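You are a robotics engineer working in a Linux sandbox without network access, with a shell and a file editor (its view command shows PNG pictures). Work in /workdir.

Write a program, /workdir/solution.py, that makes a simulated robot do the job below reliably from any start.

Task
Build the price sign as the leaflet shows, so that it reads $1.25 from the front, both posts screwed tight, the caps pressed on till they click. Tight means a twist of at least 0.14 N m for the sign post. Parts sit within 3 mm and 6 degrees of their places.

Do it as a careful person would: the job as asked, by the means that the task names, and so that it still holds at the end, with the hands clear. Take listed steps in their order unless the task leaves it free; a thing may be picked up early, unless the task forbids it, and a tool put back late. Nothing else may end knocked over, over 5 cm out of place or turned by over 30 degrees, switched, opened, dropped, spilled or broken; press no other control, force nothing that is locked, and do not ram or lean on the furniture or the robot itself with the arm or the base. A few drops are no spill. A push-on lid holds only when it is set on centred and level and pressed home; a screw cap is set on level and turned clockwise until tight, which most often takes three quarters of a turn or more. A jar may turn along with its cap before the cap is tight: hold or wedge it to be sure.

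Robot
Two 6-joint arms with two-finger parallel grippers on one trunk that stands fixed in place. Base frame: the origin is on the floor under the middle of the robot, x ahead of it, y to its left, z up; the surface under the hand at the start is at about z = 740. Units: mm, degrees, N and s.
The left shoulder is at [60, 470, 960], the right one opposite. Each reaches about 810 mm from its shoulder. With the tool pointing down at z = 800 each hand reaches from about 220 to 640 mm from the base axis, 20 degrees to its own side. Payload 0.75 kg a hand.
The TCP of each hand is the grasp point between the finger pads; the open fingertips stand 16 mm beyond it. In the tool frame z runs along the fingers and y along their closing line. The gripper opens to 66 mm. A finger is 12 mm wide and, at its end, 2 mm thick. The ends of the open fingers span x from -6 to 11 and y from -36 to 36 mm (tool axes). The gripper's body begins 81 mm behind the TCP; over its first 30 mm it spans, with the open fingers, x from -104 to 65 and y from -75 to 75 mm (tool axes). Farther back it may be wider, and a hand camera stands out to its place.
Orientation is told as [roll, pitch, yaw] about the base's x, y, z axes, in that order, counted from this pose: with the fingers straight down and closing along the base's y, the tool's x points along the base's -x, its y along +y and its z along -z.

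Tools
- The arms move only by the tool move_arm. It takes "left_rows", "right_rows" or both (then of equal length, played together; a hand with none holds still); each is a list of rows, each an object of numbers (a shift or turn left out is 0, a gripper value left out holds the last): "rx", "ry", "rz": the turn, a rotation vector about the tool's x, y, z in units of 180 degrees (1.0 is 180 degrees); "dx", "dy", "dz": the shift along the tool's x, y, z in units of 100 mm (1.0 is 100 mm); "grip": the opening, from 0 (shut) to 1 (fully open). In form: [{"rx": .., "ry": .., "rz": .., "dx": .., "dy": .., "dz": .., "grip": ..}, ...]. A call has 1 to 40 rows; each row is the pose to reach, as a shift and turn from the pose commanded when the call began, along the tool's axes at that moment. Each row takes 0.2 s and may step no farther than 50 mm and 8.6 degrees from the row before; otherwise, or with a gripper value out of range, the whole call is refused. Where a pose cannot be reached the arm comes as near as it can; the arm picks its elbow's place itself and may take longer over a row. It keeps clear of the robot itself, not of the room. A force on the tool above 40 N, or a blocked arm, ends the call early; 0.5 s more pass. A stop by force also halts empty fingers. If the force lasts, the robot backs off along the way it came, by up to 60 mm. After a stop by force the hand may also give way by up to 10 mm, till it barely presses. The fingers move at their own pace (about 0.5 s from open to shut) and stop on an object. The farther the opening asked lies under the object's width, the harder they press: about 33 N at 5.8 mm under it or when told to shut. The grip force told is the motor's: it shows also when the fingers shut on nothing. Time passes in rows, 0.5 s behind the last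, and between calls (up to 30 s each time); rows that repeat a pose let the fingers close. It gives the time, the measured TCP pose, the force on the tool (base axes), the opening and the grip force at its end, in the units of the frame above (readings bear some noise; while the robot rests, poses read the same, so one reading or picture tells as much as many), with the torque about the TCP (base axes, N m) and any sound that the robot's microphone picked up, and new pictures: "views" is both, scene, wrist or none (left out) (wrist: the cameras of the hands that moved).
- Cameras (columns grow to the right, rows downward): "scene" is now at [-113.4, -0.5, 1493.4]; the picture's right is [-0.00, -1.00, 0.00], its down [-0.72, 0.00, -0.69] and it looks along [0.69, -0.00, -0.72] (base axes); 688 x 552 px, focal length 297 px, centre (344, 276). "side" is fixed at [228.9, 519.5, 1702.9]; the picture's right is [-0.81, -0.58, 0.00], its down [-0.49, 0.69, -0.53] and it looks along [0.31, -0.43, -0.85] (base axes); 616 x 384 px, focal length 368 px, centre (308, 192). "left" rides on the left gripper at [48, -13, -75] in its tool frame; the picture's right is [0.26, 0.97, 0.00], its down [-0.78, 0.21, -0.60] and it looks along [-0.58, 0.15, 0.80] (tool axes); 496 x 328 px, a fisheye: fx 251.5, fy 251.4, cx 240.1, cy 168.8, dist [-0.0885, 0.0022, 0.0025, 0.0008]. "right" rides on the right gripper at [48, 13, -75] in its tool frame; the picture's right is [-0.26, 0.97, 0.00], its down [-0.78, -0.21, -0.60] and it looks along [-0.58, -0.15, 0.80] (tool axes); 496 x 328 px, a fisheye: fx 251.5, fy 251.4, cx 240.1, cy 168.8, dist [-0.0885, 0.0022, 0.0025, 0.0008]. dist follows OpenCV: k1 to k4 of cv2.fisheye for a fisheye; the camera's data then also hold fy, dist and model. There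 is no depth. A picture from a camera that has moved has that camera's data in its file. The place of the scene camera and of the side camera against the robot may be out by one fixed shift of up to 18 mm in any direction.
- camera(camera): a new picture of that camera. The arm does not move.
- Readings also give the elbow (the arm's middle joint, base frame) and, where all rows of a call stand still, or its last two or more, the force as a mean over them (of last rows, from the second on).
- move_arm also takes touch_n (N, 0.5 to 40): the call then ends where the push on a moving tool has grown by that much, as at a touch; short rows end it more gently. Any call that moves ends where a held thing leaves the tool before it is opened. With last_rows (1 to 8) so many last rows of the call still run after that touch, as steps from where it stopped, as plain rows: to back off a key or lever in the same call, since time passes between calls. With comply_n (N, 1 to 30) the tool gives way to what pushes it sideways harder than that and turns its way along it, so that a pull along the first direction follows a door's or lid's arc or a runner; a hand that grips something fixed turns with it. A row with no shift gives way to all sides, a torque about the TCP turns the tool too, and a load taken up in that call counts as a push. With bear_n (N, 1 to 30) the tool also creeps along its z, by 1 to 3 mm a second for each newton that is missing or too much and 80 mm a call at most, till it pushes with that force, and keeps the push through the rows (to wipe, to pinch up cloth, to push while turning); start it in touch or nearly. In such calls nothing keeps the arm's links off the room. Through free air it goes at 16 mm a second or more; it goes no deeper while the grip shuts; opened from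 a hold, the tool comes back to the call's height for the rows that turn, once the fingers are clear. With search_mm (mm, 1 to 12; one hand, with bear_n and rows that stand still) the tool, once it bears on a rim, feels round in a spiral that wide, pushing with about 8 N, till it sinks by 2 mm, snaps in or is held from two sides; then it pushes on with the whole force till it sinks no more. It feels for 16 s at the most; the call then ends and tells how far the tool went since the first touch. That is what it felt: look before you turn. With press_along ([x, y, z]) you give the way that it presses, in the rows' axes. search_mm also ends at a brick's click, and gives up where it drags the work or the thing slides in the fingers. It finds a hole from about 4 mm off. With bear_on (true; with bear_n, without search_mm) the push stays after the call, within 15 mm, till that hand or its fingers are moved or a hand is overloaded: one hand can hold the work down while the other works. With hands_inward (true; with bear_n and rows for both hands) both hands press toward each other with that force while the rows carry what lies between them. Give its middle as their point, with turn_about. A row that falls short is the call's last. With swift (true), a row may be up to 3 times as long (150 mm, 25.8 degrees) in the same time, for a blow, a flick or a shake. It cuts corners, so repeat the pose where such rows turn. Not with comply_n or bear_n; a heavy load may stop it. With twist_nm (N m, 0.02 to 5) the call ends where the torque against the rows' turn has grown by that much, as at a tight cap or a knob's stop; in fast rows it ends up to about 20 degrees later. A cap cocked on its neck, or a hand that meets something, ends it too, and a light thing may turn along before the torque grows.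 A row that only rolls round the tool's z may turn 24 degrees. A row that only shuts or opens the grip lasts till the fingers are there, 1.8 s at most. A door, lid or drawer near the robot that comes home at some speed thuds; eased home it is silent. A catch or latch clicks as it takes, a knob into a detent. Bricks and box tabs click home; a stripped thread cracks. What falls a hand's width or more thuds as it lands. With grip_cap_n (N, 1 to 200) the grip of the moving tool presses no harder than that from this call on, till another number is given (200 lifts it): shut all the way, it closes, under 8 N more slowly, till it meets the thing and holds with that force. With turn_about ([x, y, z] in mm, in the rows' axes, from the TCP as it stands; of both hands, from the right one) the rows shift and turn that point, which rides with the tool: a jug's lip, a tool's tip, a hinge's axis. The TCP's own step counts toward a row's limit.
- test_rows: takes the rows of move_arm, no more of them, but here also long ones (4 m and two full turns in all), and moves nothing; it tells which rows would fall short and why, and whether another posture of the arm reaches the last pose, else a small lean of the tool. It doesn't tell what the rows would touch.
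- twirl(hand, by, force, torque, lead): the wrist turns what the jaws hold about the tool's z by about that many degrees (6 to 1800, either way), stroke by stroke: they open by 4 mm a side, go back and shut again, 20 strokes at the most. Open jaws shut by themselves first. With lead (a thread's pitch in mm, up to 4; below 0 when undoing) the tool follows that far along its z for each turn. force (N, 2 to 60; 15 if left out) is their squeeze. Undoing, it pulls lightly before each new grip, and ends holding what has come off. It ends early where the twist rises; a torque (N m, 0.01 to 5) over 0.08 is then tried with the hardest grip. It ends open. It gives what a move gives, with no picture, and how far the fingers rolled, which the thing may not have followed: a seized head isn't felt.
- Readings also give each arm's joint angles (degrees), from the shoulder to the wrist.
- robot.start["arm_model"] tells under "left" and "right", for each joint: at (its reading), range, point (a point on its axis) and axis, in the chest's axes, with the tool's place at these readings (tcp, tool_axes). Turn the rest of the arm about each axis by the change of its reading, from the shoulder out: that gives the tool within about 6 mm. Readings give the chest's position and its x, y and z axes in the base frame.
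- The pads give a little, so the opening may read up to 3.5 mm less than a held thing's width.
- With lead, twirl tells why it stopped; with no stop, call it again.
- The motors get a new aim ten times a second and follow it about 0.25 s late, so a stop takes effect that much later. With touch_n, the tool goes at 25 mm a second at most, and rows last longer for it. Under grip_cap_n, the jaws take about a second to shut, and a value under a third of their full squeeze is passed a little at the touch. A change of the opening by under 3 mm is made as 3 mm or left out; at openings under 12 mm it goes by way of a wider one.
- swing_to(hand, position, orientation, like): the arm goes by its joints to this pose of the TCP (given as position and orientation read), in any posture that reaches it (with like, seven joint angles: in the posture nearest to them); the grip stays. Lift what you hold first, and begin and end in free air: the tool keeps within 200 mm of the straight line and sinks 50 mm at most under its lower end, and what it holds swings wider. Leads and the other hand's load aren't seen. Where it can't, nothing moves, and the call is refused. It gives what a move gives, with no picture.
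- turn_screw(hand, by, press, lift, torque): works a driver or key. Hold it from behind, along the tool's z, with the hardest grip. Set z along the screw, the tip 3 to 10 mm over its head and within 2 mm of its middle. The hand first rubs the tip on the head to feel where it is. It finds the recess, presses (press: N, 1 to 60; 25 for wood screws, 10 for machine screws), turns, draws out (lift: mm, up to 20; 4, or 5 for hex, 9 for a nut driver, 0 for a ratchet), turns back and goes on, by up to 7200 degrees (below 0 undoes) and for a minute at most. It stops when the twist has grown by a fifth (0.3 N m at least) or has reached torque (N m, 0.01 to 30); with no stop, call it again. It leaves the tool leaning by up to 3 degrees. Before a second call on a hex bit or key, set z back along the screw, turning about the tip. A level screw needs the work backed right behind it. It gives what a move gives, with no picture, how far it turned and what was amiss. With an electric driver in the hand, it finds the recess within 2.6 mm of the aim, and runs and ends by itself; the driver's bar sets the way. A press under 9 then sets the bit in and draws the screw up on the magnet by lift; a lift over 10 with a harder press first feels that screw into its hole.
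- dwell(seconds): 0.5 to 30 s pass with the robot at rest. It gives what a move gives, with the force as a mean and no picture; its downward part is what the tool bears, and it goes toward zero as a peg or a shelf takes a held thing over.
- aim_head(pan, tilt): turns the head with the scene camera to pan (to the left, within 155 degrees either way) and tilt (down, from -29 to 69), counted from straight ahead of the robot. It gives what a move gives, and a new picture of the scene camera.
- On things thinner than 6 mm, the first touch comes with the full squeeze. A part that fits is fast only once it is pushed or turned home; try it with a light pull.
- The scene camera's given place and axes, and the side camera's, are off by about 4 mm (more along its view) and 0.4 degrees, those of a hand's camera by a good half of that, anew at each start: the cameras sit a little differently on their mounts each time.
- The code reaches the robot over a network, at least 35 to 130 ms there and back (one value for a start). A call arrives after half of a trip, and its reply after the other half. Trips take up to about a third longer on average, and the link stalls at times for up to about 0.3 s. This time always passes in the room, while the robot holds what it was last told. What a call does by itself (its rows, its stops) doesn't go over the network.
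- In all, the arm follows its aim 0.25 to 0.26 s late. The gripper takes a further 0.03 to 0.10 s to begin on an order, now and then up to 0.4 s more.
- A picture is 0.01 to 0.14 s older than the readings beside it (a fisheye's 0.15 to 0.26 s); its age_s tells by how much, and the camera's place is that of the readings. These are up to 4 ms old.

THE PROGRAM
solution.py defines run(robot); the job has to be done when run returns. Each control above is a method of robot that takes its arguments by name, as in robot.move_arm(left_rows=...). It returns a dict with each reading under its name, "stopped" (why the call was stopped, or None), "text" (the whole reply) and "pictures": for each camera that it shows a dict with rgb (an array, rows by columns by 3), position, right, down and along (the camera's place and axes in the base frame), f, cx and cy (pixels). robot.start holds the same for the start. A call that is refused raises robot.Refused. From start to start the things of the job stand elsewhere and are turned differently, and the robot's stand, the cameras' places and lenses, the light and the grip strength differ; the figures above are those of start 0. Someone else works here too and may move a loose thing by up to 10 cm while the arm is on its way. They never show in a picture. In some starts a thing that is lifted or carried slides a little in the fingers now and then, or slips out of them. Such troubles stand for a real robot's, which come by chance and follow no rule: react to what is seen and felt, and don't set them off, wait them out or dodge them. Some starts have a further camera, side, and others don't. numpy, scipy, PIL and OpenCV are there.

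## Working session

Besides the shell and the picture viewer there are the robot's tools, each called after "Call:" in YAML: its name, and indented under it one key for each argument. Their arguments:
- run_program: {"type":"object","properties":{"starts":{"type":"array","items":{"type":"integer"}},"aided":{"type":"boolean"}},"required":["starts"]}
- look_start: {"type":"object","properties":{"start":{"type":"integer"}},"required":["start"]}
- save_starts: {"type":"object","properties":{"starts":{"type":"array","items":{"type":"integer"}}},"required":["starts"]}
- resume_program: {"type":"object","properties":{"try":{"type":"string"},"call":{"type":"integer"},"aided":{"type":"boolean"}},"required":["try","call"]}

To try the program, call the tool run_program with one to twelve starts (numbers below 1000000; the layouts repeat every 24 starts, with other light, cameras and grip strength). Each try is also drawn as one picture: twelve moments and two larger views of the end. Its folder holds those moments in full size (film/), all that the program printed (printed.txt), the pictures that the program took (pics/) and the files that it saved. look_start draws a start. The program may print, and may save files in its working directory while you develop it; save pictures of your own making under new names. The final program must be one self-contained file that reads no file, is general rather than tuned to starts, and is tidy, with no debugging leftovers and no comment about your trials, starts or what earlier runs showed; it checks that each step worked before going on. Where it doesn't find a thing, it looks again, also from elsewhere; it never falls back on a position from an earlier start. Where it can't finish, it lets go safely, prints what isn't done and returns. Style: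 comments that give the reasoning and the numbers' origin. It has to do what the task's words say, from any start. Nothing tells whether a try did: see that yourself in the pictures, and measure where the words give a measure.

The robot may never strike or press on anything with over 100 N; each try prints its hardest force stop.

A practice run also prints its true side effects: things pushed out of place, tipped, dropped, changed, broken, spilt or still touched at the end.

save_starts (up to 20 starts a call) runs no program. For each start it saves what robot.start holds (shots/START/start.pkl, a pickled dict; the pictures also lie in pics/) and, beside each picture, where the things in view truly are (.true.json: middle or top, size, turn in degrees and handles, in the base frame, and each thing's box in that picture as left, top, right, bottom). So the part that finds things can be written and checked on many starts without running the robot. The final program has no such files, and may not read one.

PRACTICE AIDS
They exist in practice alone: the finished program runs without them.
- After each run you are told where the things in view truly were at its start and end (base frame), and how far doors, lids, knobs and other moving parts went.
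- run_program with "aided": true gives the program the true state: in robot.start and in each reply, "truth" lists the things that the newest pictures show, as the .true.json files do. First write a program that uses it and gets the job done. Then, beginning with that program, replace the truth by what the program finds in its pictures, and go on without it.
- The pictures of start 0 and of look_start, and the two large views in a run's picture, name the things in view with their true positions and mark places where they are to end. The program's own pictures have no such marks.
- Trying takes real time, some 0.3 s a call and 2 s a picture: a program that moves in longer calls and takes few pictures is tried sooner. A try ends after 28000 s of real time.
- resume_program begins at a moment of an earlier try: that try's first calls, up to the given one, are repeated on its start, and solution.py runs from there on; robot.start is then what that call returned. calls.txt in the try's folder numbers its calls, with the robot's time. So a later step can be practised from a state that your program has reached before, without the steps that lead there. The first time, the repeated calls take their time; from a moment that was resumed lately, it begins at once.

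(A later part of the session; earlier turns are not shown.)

```bash
cd /workdir && cat src/l_fitting.py src/m_build.py src/n_job.py
```

```text
# ---------------------------------------------------------------------------
# Fitting a held part into its seat, watched by both hands' cameras.
# ---------------------------------------------------------------------------

class Seat:
    """A part's place on the thing that carries it. It begins to enter so many mm above that place,
    with the points of its underside that lie at these x."""

    def __init__(self, parent, point, entry, ends=(0.0,)):
        self.parent, self.place, self.entry, self.ends = parent, pose(point), entry, ends

    def pose(self, height=0.0):
        return self.parent.pose @ self.place @ pose(UP * height)

    def miss(self, part):
        return gap(self.pose(), part.pose)

    def heights(self, part):
        return carry(inverse(self.pose()) @ part.pose, [(x, 0, 0) for x in self.ends])[:, 2]

    def spin_like(self, place):
        self.place = self.place @ pose(R=rot_z(30 * round(yaw_of(inverse(self.pose()) @ place) / 30)))


# Where a watching hand has the thing that it watches, in its tool's frame: ahead of the open fingers.
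WATCHED_AT = ((25, 0, 80), (15, 0, 115), (0, 0, 160), (-25, 0, 75))
# The aims (x, y, yaw) of one try after the other. The holes have 0.7 mm of play, and the pictures may be as far out.
DITHER = ((0, 0, 0), (0, 0, 0), (0.6, 0, 0), (-0.6, 0, 0), (0, 0.6, 0), (0, -0.6, 0), (0, 0, 0.3), (0, 0, -0.3),
          (1.2, 0, 0), (-1.2, 0, 0))


class Fitting(Siting):
    def watch(self, worker, tools, point):
        """Stations the free hand where its camera sees a point across the working hand's line of sight."""
        arm = self.other(worker)
        postures = [q for q in (worker.aim(T, 1) for T in tools) if q is not None]
        busy = [solid for q in postures for solid in worker.solids(q, FULL_OPENING)]
        sight = unit((point - (tools[0] @ worker.camera.place)[:3, 3]) * (1, 1, 0))
        screens = busy + [(body.shape, body.pose) for body in self.bodies if body is not worker.held]
        stations = [arm.q] + [arm.aim(pose(point, tool_axes(yaw, pitch)) @ pose(np.negative(at)), 1)
                              for yaw in range(0, 360, 15) for pitch in (20, 35, 50, 62) for at in WATCHED_AT]

        def worth(q):
            camera = arm.pose_at(q) @ arm.camera.place
            ray = point - camera[:3, 3]
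            if unit(ray) @ camera[:3, 2] < 0.8:
                return 0.0
            # It should look down a little, to see the rims of holes; staying put saves a move.
            return ((0.15 + abs(np.cross(sight, unit(ray * (1, 1, 0)))[2])) * ramp(-unit(ray)[2], -0.2, 0.4) / length(ray)
                    * (1.3 if q is arm.q else 1))

        obstacles = self.obstacles(arm, other_arm=False)
        for q in sorted((q for q in stations if reserve(q) > 3), key=worth, reverse=True)[:160]:
            eye = (arm.pose_at(q) @ arm.camera.place)[:3, 3]
            near = point + 16 * unit(eye - point)
            if (self.room(arm, q, obstacles, 25) < 25 or clearance(arm.solids(q), busy, 30) < 30
                    or any(shape.hides(carry(inverse(T), eye), carry(inverse(T), [near]), 2)[0] for shape, T in screens)):
                continue
            if q is arm.q:
                return
            path = self.route(arm, q, True)
            if path:
                if self.follow(arm, path, 200, FULL_OPENING):
                    raise Stuck("the %s arm was stopped on its way" % arm.hand)
                return
        self.make_room(worker, postures)

    def bring(self, arm, seat, watched=(0, 0, 0), lean=pose()):
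        """Carries the held part to just above its seat; watched is the point of it that the other hand looks at."""
        def goal(height):
            return self.tool_for(arm, seat.pose(seat.entry) @ lean @ pose(UP * height))

        obstacles, postures = self.obstacles(arm, other_arm=False), {h: arm.aim(goal(h)) for h in (22, 40, 60, 78)}
        clear = [h for h, q in postures.items() if q is not None and self.room(arm, q, obstacles, 16) >= 16]
        self.approach(arm, goal, clear[:1] + [22, 14])
        self.watch(arm, [goal(10), goal(-min(seat.entry, 15) * (lean[2, 2] == 1))], carry(seat.pose(seat.entry), watched))
        self.check_hold(arm, self.other(arm))
        self.slide(arm, goal(7), 50)

    def enter(self, arm, seat, rim, depth, lean=pose()):
        """Lowers the held part past the rim that is so high above its place, to so many mm below that.
        The arm is so soft that a miss presses with a few newtons only."""
        part = arm.held
        self.check_hold(arm, self.other(arm))
        for aside in DITHER:
            def goal(height):
                return seat.pose(rim + height) @ standing(*aside, z=0) @ lean

            # Always downward, as a joint that turns back scatters most.
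            for height in (5.0, 3.7, 2.4):
                self.slide(arm, self.tool_for(arm, goal(height)), 30)
                ends = carry(inverse(goal(height)) @ part.pose, [(x, 0, 0) for x in seat.ends])
                if np.max(length(ends[:, :2] - [(x, 0) for x in seat.ends])) < 0.5:
                    break
            self.slide(arm, self.tool_for(arm, goal(-depth)), 20, free=False)
            self.check_hold(arm, self.other(arm))
            if seat.heights(part).max() < rim - 0.4 * depth:
                return
            self.slide(arm, self.tool_for(arm, goal(8)), 40, free=False)
            self.check_hold(arm, self.other(arm))
        raise Stuck("the %s does not go in" % part.kind)

    def leave(self, arm, seat, opening, back):
        part = arm.held
        self.relax(arm)
        self.let_go(arm, opening)
        self.rest_in(part, seat)
        self.back_off(arm, back)

    def rest_in(self, part, seat):
        """The part has been let go in its seat, where it may have stuck on the way down."""
        self.belief.put(part, seat.parent, seat.place, sigmas((0.6, 0.6, 3.0), (1.5, 1.5, 0 if part.kind in ROUND else 1.0)))
        self.belief.loosen(self.base, on_table(self.base, 0.3, 0.15))

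    def is_home(self, part, seat):
        """Looks whether a part sits well within the 3 mm and 6 degrees that are allowed."""
        self.confirm(part, *self.arms.values())
        miss = seat.miss(part)
        return length(miss[:3]) < 2.2 and seat.heights(part).max() < 2.0 and length(miss[3:5]) < 4.5

    def press(self, arm, force):
        """Pushes straight down where the hand is, harder and harder. Tells whether something clicked."""
        q, heard = arm.q.copy(), len(self.sounds)
        for newtons in np.arange(6, force + 1, 6):
            stopped = self.follow(arm, [q], 50, push=-newtons * UP, free=False) or self.play(arm, [arm.command] * 2)
            if stopped or "click" in self.sounds[heard:]:
                break
        self.relax(arm)
        return "click" in self.sounds[heard:]

    def press_on(self, part, x, force):
        """Presses on a part's top with the fingertips; on a dome they stand apart, so as not to slide off."""
        top, gape = (part.shape.high[2] + 2.2, 8) if part.kind == "cap" else (part.shape.high[2], 0)
        pokes = [Grip((x, 0, top), yaw, pitch, FINGERTIP, 0, gape, pitch / 15) for yaw in COMPASS for pitch in (0, 15, 30)]
        options = [(self.ease_of_taking(arm, part, part.pose, poke), arm, poke) for arm in self.arms.values() for poke in pokes]
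        options = [(ease - poke.cost, arm, poke) for ease, arm, poke in options if ease is not None]
        if not options:
            raise Stuck("no hand can press on the %s" % part.kind)
        _, arm, poke = max(options, key=lambda option: option[0])

        def goal(back):
            return part.pose @ poke.place @ pose((0, 0, -back))

        self.approach(arm, goal, (35, 20), 30)
        self.confirm(part, arm)
        self.slide(arm, goal(5), 50, gape)
        self.steer(arm, lambda: goal(3), 0.8, 3)
        self.slide(arm, goal(-1), 25, free=False)
        clicked = self.press(arm, force)
        self.belief.loosen(part, np.diag(sigmas((0.3, 0.3, 3.0), (1.0, 1.0, 0.0)) ** 2))
        self.back_off(arm, 35)
        self.grip(arm, FULL_OPENING)
        return clicked

    def settle(self, part, seat):
        """Makes sure that a part has gone all the way down, pressing on its higher end if it has not."""
        for force in (6, 12):
            if self.is_home(part, seat):
                return
            self.press_on(part, 0.7 * seat.ends[seat.heights(part).argmax()], force)
        if not self.is_home(part, seat):
            raise Stuck("the %s does not sit in its place" % part.kind)


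# ---------------------------------------------------------------------------
# The leaflet's steps. Each can be called again after a mishap and goes on from what has been done.
# ---------------------------------------------------------------------------

POST_SEAT, POST_LOOSE = 16.2, 5.1  # the foot's height when screwed down, and how much higher it stands before
TILE_SLOT_DEPTH, CARD_SLOT_DEPTH = 14.0, 11.0
ROLL_FROM, ROLL_TO = 160.0, -164.0  # the left wrist's range for a clockwise stroke
THREAD = 1440.0  # degrees from the first turn to the seat
TIGHT = 0.22  # N m, half as much again as is asked
PARKING = {True: (380, 400), False: (300, -20)}  # where round and other things are set down within reach


class Building(Fitting):
    def __init__(self, robot):
        super().__init__(robot)
        self.base, self.tiles = None, {}
        self.chosen, self.turned = {}, collections.Counter()

    def pick(self, kind, x):
        """Which of two equal parts goes to the stud at x: the nearer one."""
        free = [body for body in self.all(kind) if body not in self.chosen.values()]
        if (kind, x) not in self.chosen:
            self.chosen[kind, x] = min(free, key=lambda body: (body.lost, length(gap(self.base.pose, body.pose)[:2])))
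        return self.chosen[kind, x]

    def fetch_for(self, part, seat, errand):
        arm, grip, place = self.fetch(part, errand, footprint(self.base), PARKING[part.kind in ROUND])
        seat.spin_like(place)
        return arm, grip

    def roll(self, arm, to, **options):
        """Rolls the wrist alone to a joint angle."""
        by = ROLL_SIGN[arm.hand] * (to - arm.q[5])
        count = int(abs(by) / 22) + 1
        return self.play(arm, [arm.command @ pose(R=rot_z(by * (i + 1) / count)) for i in range(count)], **options)

    def wind_back(self, arm, seat, hold):
        """Spins a post's seat, so that a tool at hold on the post has a whole stroke ahead of it."""
        q = arm.aim(seat.pose(POST_LOOSE) @ hold)
        if q is None:
            raise Stuck("the stud is out of reach")
        seat.place = seat.place @ pose(R=rot_z(-ROLL_SIGN[arm.hand] * (ROLL_FROM - q[5])))

    def post_seat(self, x):
        return Seat(self.base, (x, STUD_Y, POST_SEAT), STUD_TOP - POST_SEAT)

    def mount_post(self, x):
        post, seat, arm, grip = self.pick("post", x), self.post_seat(x), self.left, GRIPS["post"][0]
        if post.parent is self.base:
            self.wind_back(arm, seat, grip.place)
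            post.place = pose(post.place[:3, 3], seat.place[:3, :3])
            self.close_in(arm, post, grip)
        else:
            errand = Errand(spun("post", seat.pose(POST_LOOSE)), 35, ("left",), lambda grip: grip.pitch == 0)
            arm, grip = self.fetch_for(post, seat, errand)
            self.wind_back(arm, seat, inverse(post.place))
            self.bring(arm, seat)
            self.enter(arm, seat, seat.entry, 5)
            self.slide(arm, self.tool_for(arm, seat.pose(POST_LOOSE - 1)), 25, free=False)
            self.turned[post] = 0
        self.screw_down(arm, post, seat, grip)

    def screw_down(self, arm, post, seat, grip):
        """Strokes of the wrist, until the twist rises where the thread should end."""
        stops = 0
        for _ in range(11):
            if arm.held is None:
                self.clasp(arm, grip, "post")
                arm.held, arm.hold = post, grip
                self.belief.attach(post, arm)
            # A post that has slid off the wrist's axis would be levered; it is taken anew instead.
            if length(post.place[:2, 2]) < np.radians(2.0) and length(carry(post.place, UP * 50)[:2]) < 2.5:
                start, stopped = arm.q[5], self.roll(arm, ROLL_TO, twist_nm=0.1)
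                self.turned[post] += start - arm.q[5]
                stops = stops + 1 if stopped and "torque" in stopped else 0
            self.relax(arm)
            height = np.clip(seat.miss(post)[2], 0, POST_LOOSE)
            self.let_go(arm, grip.opening)
            self.belief.put(post, self.base, seat.place @ pose(UP * height), sigmas((0.25, 0.25, 1.0), (0.3, 0.3, 0)))
            self.belief.loosen(self.base, on_table(self.base, 0.4, 0.2))
            if stops and self.turned[post] > THREAD - 250 or stops > 1:
                self.back_off(arm, 80)
                return
            self.roll(arm, ROLL_FROM)
            self.confirm(post, arm, self.other(arm))
            self.steer(arm, lambda: post.pose @ grip.place, 1.0, 2)
        self.back_off(arm, 80)  # whether it is down, the tightening will tell

    def tighten(self, x):
        """The pads slip on the post's middle at about the twist that is asked; on its foot they bear twice that."""
        post = self.pick("post", x)
        for _ in range(3):
            arm, grip = self.foot_grip(post)
            self.close_in(arm, post, grip)
            hold = inverse(post.pose) @ arm.pose

            def sweep(*angles):
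                return [arm.aim(post.pose @ pose(R=rot_z(-angle)) @ hold) for angle in angles]

            # A first turn with open fingers takes up the joints' friction, which would pass for twist.
            self.follow(arm, sweep(5), 80)
            self.clasp(arm, grip, "post's foot")
            stopped = self.follow(arm, sweep(*range(10, 46, 5)), 65, twist_nm=TIGHT, free=False)
            self.relax(arm)
            self.grip(arm, grip.opening)
            self.belief.loosen(self.base, on_table(self.base, 1.0, 0.6))
            self.back_off(arm, 65)
            if stopped and "torque" in stopped:
                return
        self.mount_post(x)
        raise Stuck("the post does not get tight")

    def foot_grip(self, post):
        options = []
        for arm, yaw, pitch in itertools.product(self.arms.values(), range(0, 360, 15), (45, 52, 59)):
            grip = Grip((0, 0, 24), yaw, pitch, 3, 26, 22, 0)
            tools = [post.pose @ pose(R=rot_z(-angle)) @ grip.place for angle in (0, 23, 46)]
            ease = self.ease(arm, tools, self.obstacles(arm, [post], other_arm=False), grip.opening)
            if ease is not None and self.ease_of_taking(arm, post, post.pose, grip) is not None:
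                options.append((ease - abs(arm.aim(tools[1], 1)[3]) / 40, arm, grip))
        if not options:
            raise Stuck("no hand reaches the post's foot")
        return max(options, key=lambda option: option[0])[1:]

    def rail_task(self, kind):
        rest = POST_FOOT if kind == "tile rail" else POST_SHOULDER
        seat = Seat(self.base, (0, STUD_Y, POST_SEAT + rest), POST_TOP - rest, (-STUD_X, STUD_X))
        return seat, Errand(spun(kind, seat.pose()), seat.entry + 22, suits=lambda grip: abs(grip.point[0]) <= 20)

    def gather_rail(self, kind):
        """Brings a far rail within reach while there is still room to move it."""
        rail, errand = self.all(kind)[0], self.rail_task(kind)[1]
        for _ in range(2):
            if isinstance(rail.parent, Arm) or self.plan(rail, errand) is None:
                self.relocate(rail, footprint(self.base), PARKING[False], errand)

    def placed(self, part, seat):
        """Whether a part that an earlier try has left in its seat is home; if not, it is taken out again."""
        if part.parent is not seat.parent:
            return False
        seat.spin_like(part.pose)
        self.peer(seat.pose()[:3, 3], [])
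        return self.is_home(part, seat)

    def hang_rail(self, kind):
        rail, (seat, errand) = self.all(kind)[0], self.rail_task(kind)
        if self.placed(rail, seat):
            return
        arm, grip = self.fetch_for(rail, seat, errand)
        # The holding hand's camera sees the end that lies ahead of it; the other hand watches the end behind.
        self.bring(arm, seat, (STUD_X * np.sign(grip.place[0, 0]), 0, 0))
        self.enter(arm, seat, seat.entry, 5)
        if kind == "tile rail":
            shoulder = POST_SHOULDER - POST_FOOT
            self.slide(arm, self.tool_for(arm, seat.pose(shoulder + 7)), 40, free=False)
            self.enter(arm, seat, shoulder, 5)
        self.slide(arm, self.tool_for(arm, seat.pose(-1.5)), 40, free=False)
        self.leave(arm, seat, grip.opening, 45)
        self.settle(rail, seat)

    def slot_in(self, kind, x, depth, ends=(0.0,)):
        """A seat in a rail that faces the front, whichever way round the rail hangs."""
        rail = self.all(kind)[0]
        seat = Seat(rail, (x, 0, RAIL_HEIGHT[kind] - depth), depth, ends)
        seat.place = pose(R=rot_z(180 * round(yaw_of(rail.place) / 180))) @ seat.place
        return seat

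    def slot_tile(self, sign, x):
        tile, seat = self.tiles[sign], self.slot_in("tile rail", x, TILE_SLOT_DEPTH)
        if self.placed(tile, seat):
            return
        arm, grip = self.fetch_for(tile, seat, Errand([seat.pose(seat.entry + 8)], 15, ("right",), play=0))
        self.bring(arm, seat)
        self.enter(arm, seat, seat.entry, 6, pose(R=rot_y(4)))  # a corner first
        self.leave(arm, seat, grip.width + 4, 35)
        self.settle(tile, seat)

    def press_cap(self, x):
        cap, rest, clicked = self.pick("cap", x), POST_SHOULDER + RAIL_HEIGHT["grooved rail"], False
        seat = Seat(self.pick("post", x), (0, 0, rest), POST_TOP - rest)
        if cap.parent is not seat.parent:
            arm, grip = self.fetch_for(cap, seat, Errand(spun("cap", seat.pose(1)), 32))
            self.bring(arm, seat)
            self.enter(arm, seat, seat.entry, 5)
            self.slide(arm, self.tool_for(arm, seat.pose(1)), 25, free=False)
            clicked = self.press(arm, 24)
            self.leave(arm, seat, grip.opening, 40)
        # Once the cap is down without a sound, it has clicked before and the hardest push has been tried as well.
        clicked = clicked or self.press_on(cap, 0, 48)
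        seat.spin_like(cap.pose)
        if not self.is_home(cap, seat) and not clicked:
            raise Stuck("the cap does not click on")

    def slot_header(self):
        card, seat = self.all("header card")[0], self.slot_in("grooved rail", 0, CARD_SLOT_DEPTH, (-50, 50))
        if self.placed(card, seat):
            return
        arm, grip = self.fetch_for(card, seat, Errand([seat.pose(3)], 25))
        self.bring(arm, seat, (50 * np.sign(grip.place[0, 0]), 0, 0))
        self.enter(arm, seat, seat.entry, 6)
        self.slide(arm, self.tool_for(arm, seat.pose(0)), 25, free=False)
        self.leave(arm, seat, grip.opening, 40)
        self.settle(card, seat)

    def slot_foot_card(self):
        """Upright over this slot the gripper's bar would meet the header. So the card goes in leaning forward,
        as far as the slot's mouth lets it; then the front finger tips it up, and it drops."""
        card, lean, depth = self.all("foot card")[0], pose(R=rot_x(18.5)), 3.5
        seat = Seat(self.base, (0, FOOT_SLOT_Y, BASE_TOP - CARD_SLOT_DEPTH), CARD_SLOT_DEPTH)
        if self.placed(card, seat):
            return
        arm, grip = self.fetch_for(card, seat, Errand([seat.pose(seat.entry - depth) @ lean], 25))
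        self.bring(arm, seat, lean=lean)
        self.enter(arm, seat, seat.entry, depth, lean)
        # Opened to 13 mm and leaning by 26 degrees, the front tip pushes 1 mm past upright and the rear finger is clear.
        tips = carry(inverse(card.place), (PAD_MIDDLE, 0, FINGERTIP))[2]
        tipped = self.tool_for(arm, seat.pose(seat.entry - 2.5) @ pose((0, 4.8, tips), rot_x(26)) @ pose(-tips * UP))
        arm.held = None
        self.rest_in(card, seat)
        self.slide(arm, tipped, 20, 13, free=False)
        self.back_off(arm, 40)
        self.grip(arm, FULL_OPENING)
        self.settle(card, seat)


# ---------------------------------------------------------------------------
# The job: the steps in the leaflet's order, each tried again after a mishap.
# ---------------------------------------------------------------------------

KIT = ("rack", "stand", "base", "tile rail", "grooved rail", "cap", "cap", "post", "post")
TRIES = 6


class Job(Building):
    def steps(self):
        yield "finding the parts", self.survey
        yield "bringing the base within reach", lambda: self.place_base(self.base)
        for side, x in (("right", STUD_X), ("left", -STUD_X)):
            yield "screwing on the %s post" % side, functools.partial(self.mount_post, x)
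        for side, x in (("right", STUD_X), ("left", -STUD_X)):
            yield "tightening the %s post" % side, functools.partial(self.tighten, x)
        yield "the tile rail", functools.partial(self.hang_rail, "tile rail")
        yield "bringing the grooved rail within reach", functools.partial(self.gather_rail, "grooved rail")
        for sign, x in zip(PRICE, SLOT_X):
            yield "the tile '%s'" % sign, functools.partial(self.slot_tile, sign, x)
        yield "the grooved rail", functools.partial(self.hang_rail, "grooved rail")
        for side, x in (("right", STUD_X), ("left", -STUD_X)):
            yield "the %s cap" % side, functools.partial(self.press_cap, x)
        yield "the header card", self.slot_header
        yield "the foot card", self.slot_foot_card

    def survey(self):
        if self.base is None:
            for arm in self.arms.values():
                self.swing(arm, REST[arm.hand])
                self.calibrate_camera(arm)
            self.call("aim_head", pan=0, tilt=48)
            for kind in KIT:
                self.expect(kind)
            self.base = self.all("base")[0]
        self.find(24)
        lost = sorted({body.kind for body in self.bodies if body.lost})
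        if lost:
            raise Stuck("not found: " + ", ".join(lost))
        self.tiles = self.read_tiles(self.all("rack")[0])

    def get_clear(self):
        """After a mishap: notes what has slipped out, and takes both hands away from what they were at."""
        for arm in self.arms.values():
            if arm.held is not None and not self.holds(arm):
                part, arm.held = arm.held, None
                self.belief.attach(part, None)
                part.lost = True
            if arm.held is not None:
                self.lift(arm)
            elif self.room(arm, arm.q, self.obstacles(arm, other_arm=False), 15) < 15:
                self.back_off(arm, 60)

    def attempt(self, name, step):
        for tries in range(TRIES):
            try:
                if tries:
                    self.get_clear()
                    self.look(*self.arms.values())
                if self.base is not None:
                    self.views = self.views if tries else []
                    self.find(14 if tries else 5)
                step()
                return True
            except (Stuck, self.robot.Refused) as trouble:
                print("%s: %s" % (name, trouble))
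        return False

    def finish(self):
        """Sets down what is still held and takes the hands clear."""
        for arm in self.arms.values():
            try:
                self.get_clear()
                if arm.held is not None:
                    self.relocate(arm.held, footprint(self.base), PARKING[False])
                self.withdraw(arm)
            except (Stuck, self.robot.Refused) as trouble:
                print("while clearing the hands: %s" % trouble)

    def work(self):
        steps = list(self.steps())
        while steps and self.attempt(*steps[0]):
            steps.pop(0)
        self.finish()
        print("Not done: " + ", ".join(name for name, _ in steps) if steps else "The sign is built and reads " + PRICE)


def run(robot):
    Job(robot).work()
```

```bash
cd /workdir && cat src/j_handling.py src/e_parts.py
```

```text
# ---------------------------------------------------------------------------
# Handling: choosing a grip that serves at both ends of a move, taking, and setting down.
# ---------------------------------------------------------------------------

PAD_MIDDLE, FINGERTIP = 3.0, 17.0  # x of the pads' middle and z of their ends, in the tool's frame
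COMPASS = range(0, 360, 30)


class Grip:
    """The tool's pose in a part's frame: point lies between the pads, depth mm from the TCP toward the tips."""

    def __init__(self, point, yaw, pitch, depth, width, gape, cost, lean=0.0):
        self.point, self.yaw, self.pitch, self.width, self.cost = np.array(point, float), yaw, pitch, width, cost
        self.opening = width + gape
        self.place = pose(point, tool_axes(yaw, pitch)) @ pose((-PAD_MIDDLE, 0, -depth))
        # Leaning is for the approach alone; the shutting fingers set the part square again.
        self.approach = pose(point, tool_axes(yaw, pitch) @ rot_x(lean)) @ pose((-PAD_MIDDLE, 0, -depth))


def rail_grips():
    """Near its ends the hand may also lean about the rail, which reaches some 40 mm farther."""
    return [Grip((x, 0, 11 + abs(lean) / 6), yaw, pitch, depth, 21, 20 - abs(lean) / 3,
                 abs(x) / 30 + abs(pitch) / 25 + (pitch < 0) + depth / 3 + abs(lean) / 4, lean)
            for x in (0, -20, 20, -50, 50, -80, 80) for yaw in (0, 180)
            for pitch in (0, 15, 30, 45, 58, -15, -30, -45) for depth in (9, 12)
            for lean in ((0, -7, 7, -13, 13) if abs(x) == 80 and depth == 9 else (0,))]


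def tile_grips(width):
    """By the edges from the front: only a tool that points forward reaches the rack's back row."""
    return [Grip((0, 0, 66), 90, pitch, 10.5, width, 11, abs(pitch - 44) / 6) for pitch in (32, 38, 44, 50)]


def card_grips(height, xs, pitches):
    """By the faces. The stand is at the end of the arm's reach, but a leaning hand pries at the card in its slot."""
    return [Grip((x, 0, height), yaw, pitch, 8, 4, 18, abs(x) / 30 + abs(pitch) / 30 + abs(lean), lean)
            for x in xs for yaw in (0, 180) for pitch in pitches for lean in (0, -2, 2, -3.5, 3.5, -5, 5, -7, 7)]


GRIPS = {
    # Upright, the post's axis is the wrist's, so that a roll of the wrist screws it in.
    "post": [Grip((2, 0, 93) @ rot_z(-yaw) * (-1, -1, 1), yaw, 0, 0, 12.6, 26, 0) for yaw in COMPASS]
    + [Grip((0, 0, 78), yaw, pitch, 4, 12.6, 26, 1 + abs(pitch) / 30 + (pitch < 0))
       for yaw in COMPASS for pitch in (25, 45, 60, 75, -45, -60, -75)],
    "cap": [Grip((0, 0, 7), yaw, pitch, depth, 20, 20, pitch / 15 + depth / 3)
            for yaw in COMPASS for pitch in (0, 15, 30, 45) for depth in (12, 14)],
    "tile rail": rail_grips(),
    "grooved rail": rail_grips(),
    "tile": tile_grips(36),
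    "point tile": tile_grips(20),
    "header card": card_grips(71, (0, -25, 25), range(-45, 46, 15)),
    "foot card": card_grips(43, (0,), (0,)),
}


class Errand:
    """Where a part is to go: poses that are equally good, the height of the straight way down to them,
    the hands that may bring it, and the grips that suit."""

    def __init__(self, places, rise, hands=HANDS, suits=lambda grip: True, play=8.0):
        self.places, self.rise, self.hands, self.suits, self.play = places, rise, hands, suits, play


def spun(kind, place):
    """The poses in which a part looks the same."""
    turns = COMPASS if kind in ROUND else (0, 180) if kind.endswith("rail") else (0,)
    return [place @ pose(R=rot_z(angle)) for angle in turns]


def stand_off(shape, grip):
    """How far back along its fingers the tool must be to have them 20 mm clear of the part."""
    points = carry(inverse(grip.place), shape.skin)
    return FINGERTIP + 20 - min(points[np.abs(points[:, 0]) < 25, 2].min(), 0)


def state_of(place):
    return np.array([*place[:2, 3], yaw_of(place)])


def footprint(body):
    """Points of a thing's outline on the table."""
    return carry(body.pose, body.shape.skin)[:, :2]


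class Handling(Finding):
    def ease(self, arm, tools, obstacles, opening):
        """How comfortable these tool poses are (larger is better), or None if one is not possible."""
        postures = []
        for T in tools:
            postures.append(arm.aim(T, 1))
            if reserve(postures[-1]) < 0 or np.abs(postures[-1] - postures[0]).max() > 70:
                return None
        room = 16.0
        for q in postures:
            solids = arm.solids(q, opening)
            if above_table(solids[:2]) < 1.2 or above_table(solids[2:]) < 10:
                return None
            # The fingers' place is known best, so they may come closest.
            room = min(room, clearance(solids[2:], obstacles, room + 4) - 4, clearance(solids[:2], obstacles, room))
            if room < 1.0:
                return None
        return room / 5 + min(20, *map(reserve, postures)) / 6

    def ease_of_taking(self, arm, part, place, grip):
        tool = place @ grip.approach
        tools = [tool, tool @ pose((0, 0, -stand_off(part.shape, grip))), shifted(tool, 25 * UP)]
        return self.ease(arm, tools, self.obstacles(arm, [part], other_arm=False), grip.opening)

    def easiest_place(self, arm, part, grip, errand):
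        obstacles, best = self.obstacles(arm, [part], other_arm=False), (None, None)
        for place in errand.places:
            tool = place @ grip.place
            tools = [tool, shifted(tool, errand.rise * UP), tool @ pose((0, 0, -stand_off(part.shape, grip) + 15))]
            ease = self.ease(arm, tools, obstacles, grip.width + errand.play)
            if ease is not None:
                # Of equally easy poses the one that leaves the wrist near the middle of its range.
                ease -= abs(joints(arm.hand, tool @ pose((0, 0, -3)))[5]) / 200 if part.kind in ROUND else 0
                best = max(best, (ease, place), key=lambda pair: -99 if pair[0] is None else pair[0])
        return best

    def takings(self, part, place, errand, most):
        """The best few (score, arm, grip) with which the part can be taken from a place."""
        found = []
        for grip in sorted(filter(errand.suits, GRIPS[part.kind]), key=lambda grip: grip.cost):
            if len(found) >= most and grip.cost > 6.6 - sorted(score for score, _, _ in found)[-most]:
                break  # no ease can make up for this cost
            for hand in errand.hands:
                ease = self.ease_of_taking(self.arms[hand], part, place, grip)
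                if ease is not None:
                    roll = joints(hand, place @ grip.approach @ pose((0, 0, -6)))
                    found.append((ease - grip.cost - (0 if roll is None else abs(roll[5]) / 150), self.arms[hand], grip))
        return sorted(found, key=lambda item: -item[0])

    def choose(self, part, errand, takings, tries=4):
        """The (arm, grip, place) that is best over both ends, or None."""
        found = []
        for score, arm, grip in takings:
            ease, place = self.easiest_place(arm, part, grip, errand)
            if ease is not None:
                found.append((score + ease, arm, grip, place))
                if len(found) >= tries:
                    break
        return max(found, key=lambda item: item[0])[1:] if found else None

    def spots(self, part, keep_clear, toward):
        """Free places on the table, those nearest to a point first."""
        others = [footprint(body) for body in self.bodies if body is not part and body.parent is None]
        taken = cKDTree(np.vstack(others + [keep_clear]))
        yaws = (0,) if part.kind in ROUND else range(-90, 90, 15)
        grid = itertools.product(range(240, 580, 20), range(-360, 620, 20), yaws)
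        outline, berth = part.shape.skin[part.shape.skin[:, 2] == 0][::3], 55 if part.kind in ROUND else 28
        for x, y, yaw in sorted(grid, key=lambda spot: length(spot[:2] - np.array(toward))):
            points = carry(standing(x, y, yaw), outline)[:, :2]
            if points[:, 0].min() > 215 and points[:, 1].min() > -400 and taken.query(points)[0].min() > berth:
                yield standing(x, y, yaw)

    def relocate(self, part, keep_clear, toward, then=None):
        """Sets a part down near a point, if possible where it can be taken for the errand that follows."""
        takings, fallback = self.ways_to_take(part, Errand([], 0), 12)[:30], None
        for spot in itertools.islice(self.spots(part, keep_clear, toward), 150):
            step = self.choose(part, Errand(spun(part.kind, spot), 30, play=20), takings, 2)
            fallback = fallback or step
            if step and (then is None or self.choose(part, then, self.takings(part, spot, then, 2), 1)):
                break
        else:
            step = fallback
        if step is None:
            raise Stuck("the %s cannot be moved from where it is" % part.kind)
        arm, grip, place = step
        self.take(arm, part, grip)
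        self.set_down(arm, grip, place)

    def ways_to_take(self, part, errand, most):
        if part.missing:
            raise Stuck("the %s is not found" % part.kind)
        if isinstance(part.parent, Arm):
            arm = part.parent
            return [(0.0, arm, arm.hold)] if arm.hand in errand.hands and errand.suits(arm.hold) else []
        return self.takings(part, part.pose, errand, most)

    def plan(self, part, errand):
        return self.choose(part, errand, self.ways_to_take(part, errand, 4))

    def fetch(self, part, errand, keep_clear, toward):
        """Takes a part in a grip that suits the errand, if need be after setting it down within reach."""
        for _ in range(3):
            step = self.plan(part, errand)
            if step:
                self.take(step[0], part, step[1])
                return step
            if part.kind not in LOOKS:
                break  # tiles and cards do not stand by themselves
            self.relocate(part, keep_clear, toward, errand)
        raise Stuck("no grip on the %s suits" % part.kind)

    def steer(self, arm, goal, within, tries=4):
        """Small moves until the tool is within so many mm of goal(), which a look may have changed."""
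        for _ in range(tries):
            miss = gap(arm.pose, goal())
            if length(miss[:3]) < within and length(miss[3:]) < max(0.5, within):
                break
            self.slide(arm, goal(), 40)

    def confirm(self, part, *arms):
        if self.look(*arms).get(part, 0.0) < SEEN:
            # The next look is to search more widely.
            self.belief.loosen(part, self.slack(part))
            part.checked = False
            raise Stuck("the %s is not where it was" % part.kind)

    def approach(self, arm, goal, distances, opening=None):
        """Travels to the first of these distances from which goal(distance) can be reached."""
        for distance in distances:
            if reserve(arm.aim(goal(distance))) > -3 and arm.aim(goal(distance)) is not None:
                break
        self.travel(arm, goal(distance), opening, distance)

    def close_in(self, arm, part, grip):
        """Brings the open fingers round a part, looking twice on the way."""
        away = stand_off(part.shape, grip)

        def goal(back=0.0):
            return part.pose @ grip.approach @ pose((0, 0, -back))

        self.approach(arm, goal, (away + 15, away, away - 10), FULL_OPENING)
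        self.confirm(part, arm)
        self.slide(arm, goal(away - 12), 70, grip.opening)
        self.confirm(part, arm)
        self.steer(arm, lambda: goal(away - 12), 2.0, 2)
        if self.slide(arm, goal(), 50):
            raise Stuck("the fingers ran into something at the %s" % part.kind)
        self.steer(arm, goal, 1.2, 2)

    def clasp(self, arm, grip, what):
        self.grip(arm, 0)
        if not grip.width - 3.5 < arm.opening < grip.width + 2:
            shut = arm.opening
            self.grip(arm, grip.opening)
            raise Stuck("the fingers shut to %.1f mm on the %s" % (shut, what))

    def take(self, arm, part, grip):
        if arm.held is not part:
            self.close_in(arm, part, grip)
            self.clasp(arm, grip, part.kind)
            self.belief.attach(part, arm)
            arm.held, arm.hold = part, grip
            self.square_up(arm, grip)
            self.lift(arm)
        self.check_hold(arm)

    def lift(self, arm):
        """Lifts the held part straight up, till it is clear of what it stood in or hung on."""
        part, obstacles = arm.held, self.obstacles(arm, other_arm=False)
        height = next((h for h in range(25, 140, 10) if clearance([(part.shape, shifted(part.pose, h * UP))], obstacles, 4) >= 4), 25)
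        for share in (1.0, 0.75, 0.55):
            path = self.line(arm, shifted(arm.pose, share * height * UP))
            if path:
                return self.follow(arm, path, 50, free=False)

    def square_up(self, arm, grip):
        """The pads have centred the part and turned its faces to theirs."""
        part = arm.held
        seat = part.place @ grip.place
        ideal = pose((seat[0, 3], 0, seat[2, 3]), rot_y(turn_of(seat[:3, :3])[1])) @ inverse(grip.place)
        self.belief.put(part, arm, ideal, np.zeros(6))
        self.belief.loosen(part, spread_about(grip.place, sigmas((1.2, 0.4, 1.2), (0.7, 2.0, 0.7))))

    def holds(self, arm):
        return arm.held is not None and arm.opening > max(arm.hold.width - 4, 0.8)

    def check_hold(self, arm, *eyes):
        if not self.holds(arm):
            raise Stuck("the %s has slipped out" % arm.held.kind)
        self.belief.loosen(arm.held, self.slack(arm.held) / 9)
        self.confirm(arm.held, arm, *eyes)

    def tool_for(self, arm, place):
        """The tool's pose that brings the held part to a place."""
        return place @ inverse(arm.held.place)

    def let_go(self, arm, opening):
        part, arm.held = arm.held, None
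        self.grip(arm, opening)
        self.belief.attach(part, None, sigmas(1.0, 1.0))

    def back_off(self, arm, by):
        for share in (1.0, 0.7, 0.4):
            path = self.line(arm, arm.pose @ pose((0, 0, -by * share)))
            if path:
                return self.follow(arm, path, 80)

    def set_down(self, arm, grip, place):
        part = arm.held
        self.travel(arm, self.tool_for(arm, shifted(place, 25 * UP)))
        self.check_hold(arm)
        self.slide(arm, self.tool_for(arm, shifted(place, 5 * UP)), 50)
        self.slide(arm, self.tool_for(arm, shifted(place, -1.5 * UP)), 25, free=False)
        self.let_go(arm, grip.opening)
        self.lay(part, standing(*state_of(part.pose)), 3.5, 1.5)
        self.back_off(arm, stand_off(part.shape, grip))
        self.confirm(part, arm)


# ---------------------------------------------------------------------------
# The kit, measured from close pictures. A part's origin is the middle of its underside;
# x runs to the right of someone who reads the sign, y to its back, z up.
# ---------------------------------------------------------------------------

BASE_TOP = 15.0
STUD_X, STUD_Y, STUD_TOP = 112.0, 7.5, 30.0
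FOOT_SLOT_Y = -32.5
POST_FOOT, POST_SHOULDER, POST_TOP = 40.0, 114.0, 146.0
RAIL_HEIGHT = {"tile rail": 20.0, "grooved rail": 22.0}
TILE_HEIGHT, TILE_THICK = 72.0, 6.0
SLOT_X = (-74.0, -33.0, 0.0, 33.0, 74.0)
PRICE = "$1.25"
ROUND = ("post", "cap")
# What stands in the two holders: the tiles in their rack, of which one slot is narrow, and the cards in their stand.
CONTENTS = {"rack": [("point tile" if x == 78 else "tile", (x, 0, 4)) for x in (-78, -26, 26, 78)]
            + [("tile", (x, 65, 36)) for x in (-52, 0, 52)],
            "stand": [("header card", (0, 22, 4.5)), ("foot card", (0, -22, 4.5))]}


def base_shape():
    shape = Shape().box((-131.7, -47.2, 0), (131.7, 47.2, BASE_TOP - 0.4), BLUE)  # less its rounded edges
    shape.slot(0, FOOT_SLOT_Y, BASE_TOP, 42.5, 6.3, BLUE)
    for x in (-STUD_X, STUD_X):
        shape.drum(x, STUD_Y, 3.6, BASE_TOP, STUD_TOP - 1, CHROME)
    return shape


def rail_shape(height, bore, slots):
    shape = Shape().box((-98, -10.95, 0), (98, 10.95, height - 0.3), DARK)
    for side in (-1, 1):
        shape.drum(side * STUD_X, 0, 12, 0, height, DARK).rim(side * STUD_X, 0, height, bore, 1, DARK, True)
        shape.block((side * 90, side * 108), (-8, 8), (0, height + 0.3))
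    for x, long, wide in slots:
        shape.slot(x, 0, height, long, wide, DARK)
    return shape


def tile_shape(wide):
    return Shape().box((-wide / 2, -TILE_THICK / 2, 0), (wide / 2, TILE_THICK / 2, TILE_HEIGHT), YELLOW)


def cap_shape():
    dome = [(2.6 + 7.3 * np.cos(a), 14.7 + 7.3 * np.sin(a)) for a in np.radians(np.arange(0, 90, 1.5))]
    shape = Shape()
    shape.lathe(0, 0, [(9.9, z) for z in range(1, 15)] + dome, RED)
    shape.rim(0, 0, 0, 9.85, -1, RED, step=1.0)
    return shape.pillar(0, 0, 9.9, 0, 14.7).pillar(0, 0, 7, 14.7, 20.4).pillar(0, 0, 2.6, 20.4, 22)


def card_shape(top, tabs, tab_wide, tab_high, stuff):
    """top is the outline from the lower right corner round to the lower left one."""
    outline = list(top)
    shape = Shape().solid([(x, y, z) for x, z in top for y in (-2, 2)])
    for x in tabs:
        left, right = x - tab_wide / 2, x + tab_wide / 2
        outline += [(left, tab_high), (left, 0), (right, 0), (right, tab_high)]
        shape.block((left, right), (-2, 2), (0, tab_high))
    return shape.plate(outline, 4, stuff)


def mirrored(half):
    return list(half) + [(-x, z) for x, z in half[::-1] if x]


SHAPES = {
    "base": base_shape(),
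    "post": Shape().drum(0, 0, 13, 0, POST_FOOT, CHROME).drum(0, 0, 6.5, POST_FOOT, POST_SHOULDER, CHROME)
    .drum(0, 0, 3.95, POST_SHOULDER, POST_TOP, CHROME),
    "tile rail": rail_shape(RAIL_HEIGHT["tile rail"], 7.2, [(x, 37 if x else 21, 8.2) for x in SLOT_X]),
    "grooved rail": rail_shape(RAIL_HEIGHT["grooved rail"], 4.65, [(x, 31, 6.0) for x in (-49, 49)]),
    "tile": tile_shape(36),
    "point tile": tile_shape(20),
    "cap": cap_shape(),
    "header card": card_shape(mirrored([(95, 11)] + [(x, 81 - 14 * (x / 95) ** 2) for x in (95, 76, 57, 38, 19, 0)]),
                              (-50, 50), 31.5, 11, RED),
    "foot card": card_shape(mirrored([(42.2, 11), (45, 13.8), (45, 42.2), (42.2, 45)]), (0,), 41, 11, WHITE),
    "rack": Shape().box((-110, -17.7, 0), (110, 17.7, 17.2), SLATE).box((-110, 47.3, 0), (110, 82.7, 49), SLATE),
    "stand": Shape().box((-85.4, -37, 0), (85.4, 37, 14.7), SLATE),
}


def filled(holder):
    shape = Shape().join(SHAPES[holder], (0, 0, 0))
    for kind, at in CONTENTS[holder]:
        shape.join(SHAPES[kind], at)
    return shape


FILLED = {holder: filled(holder) for holder in CONTENTS}
```

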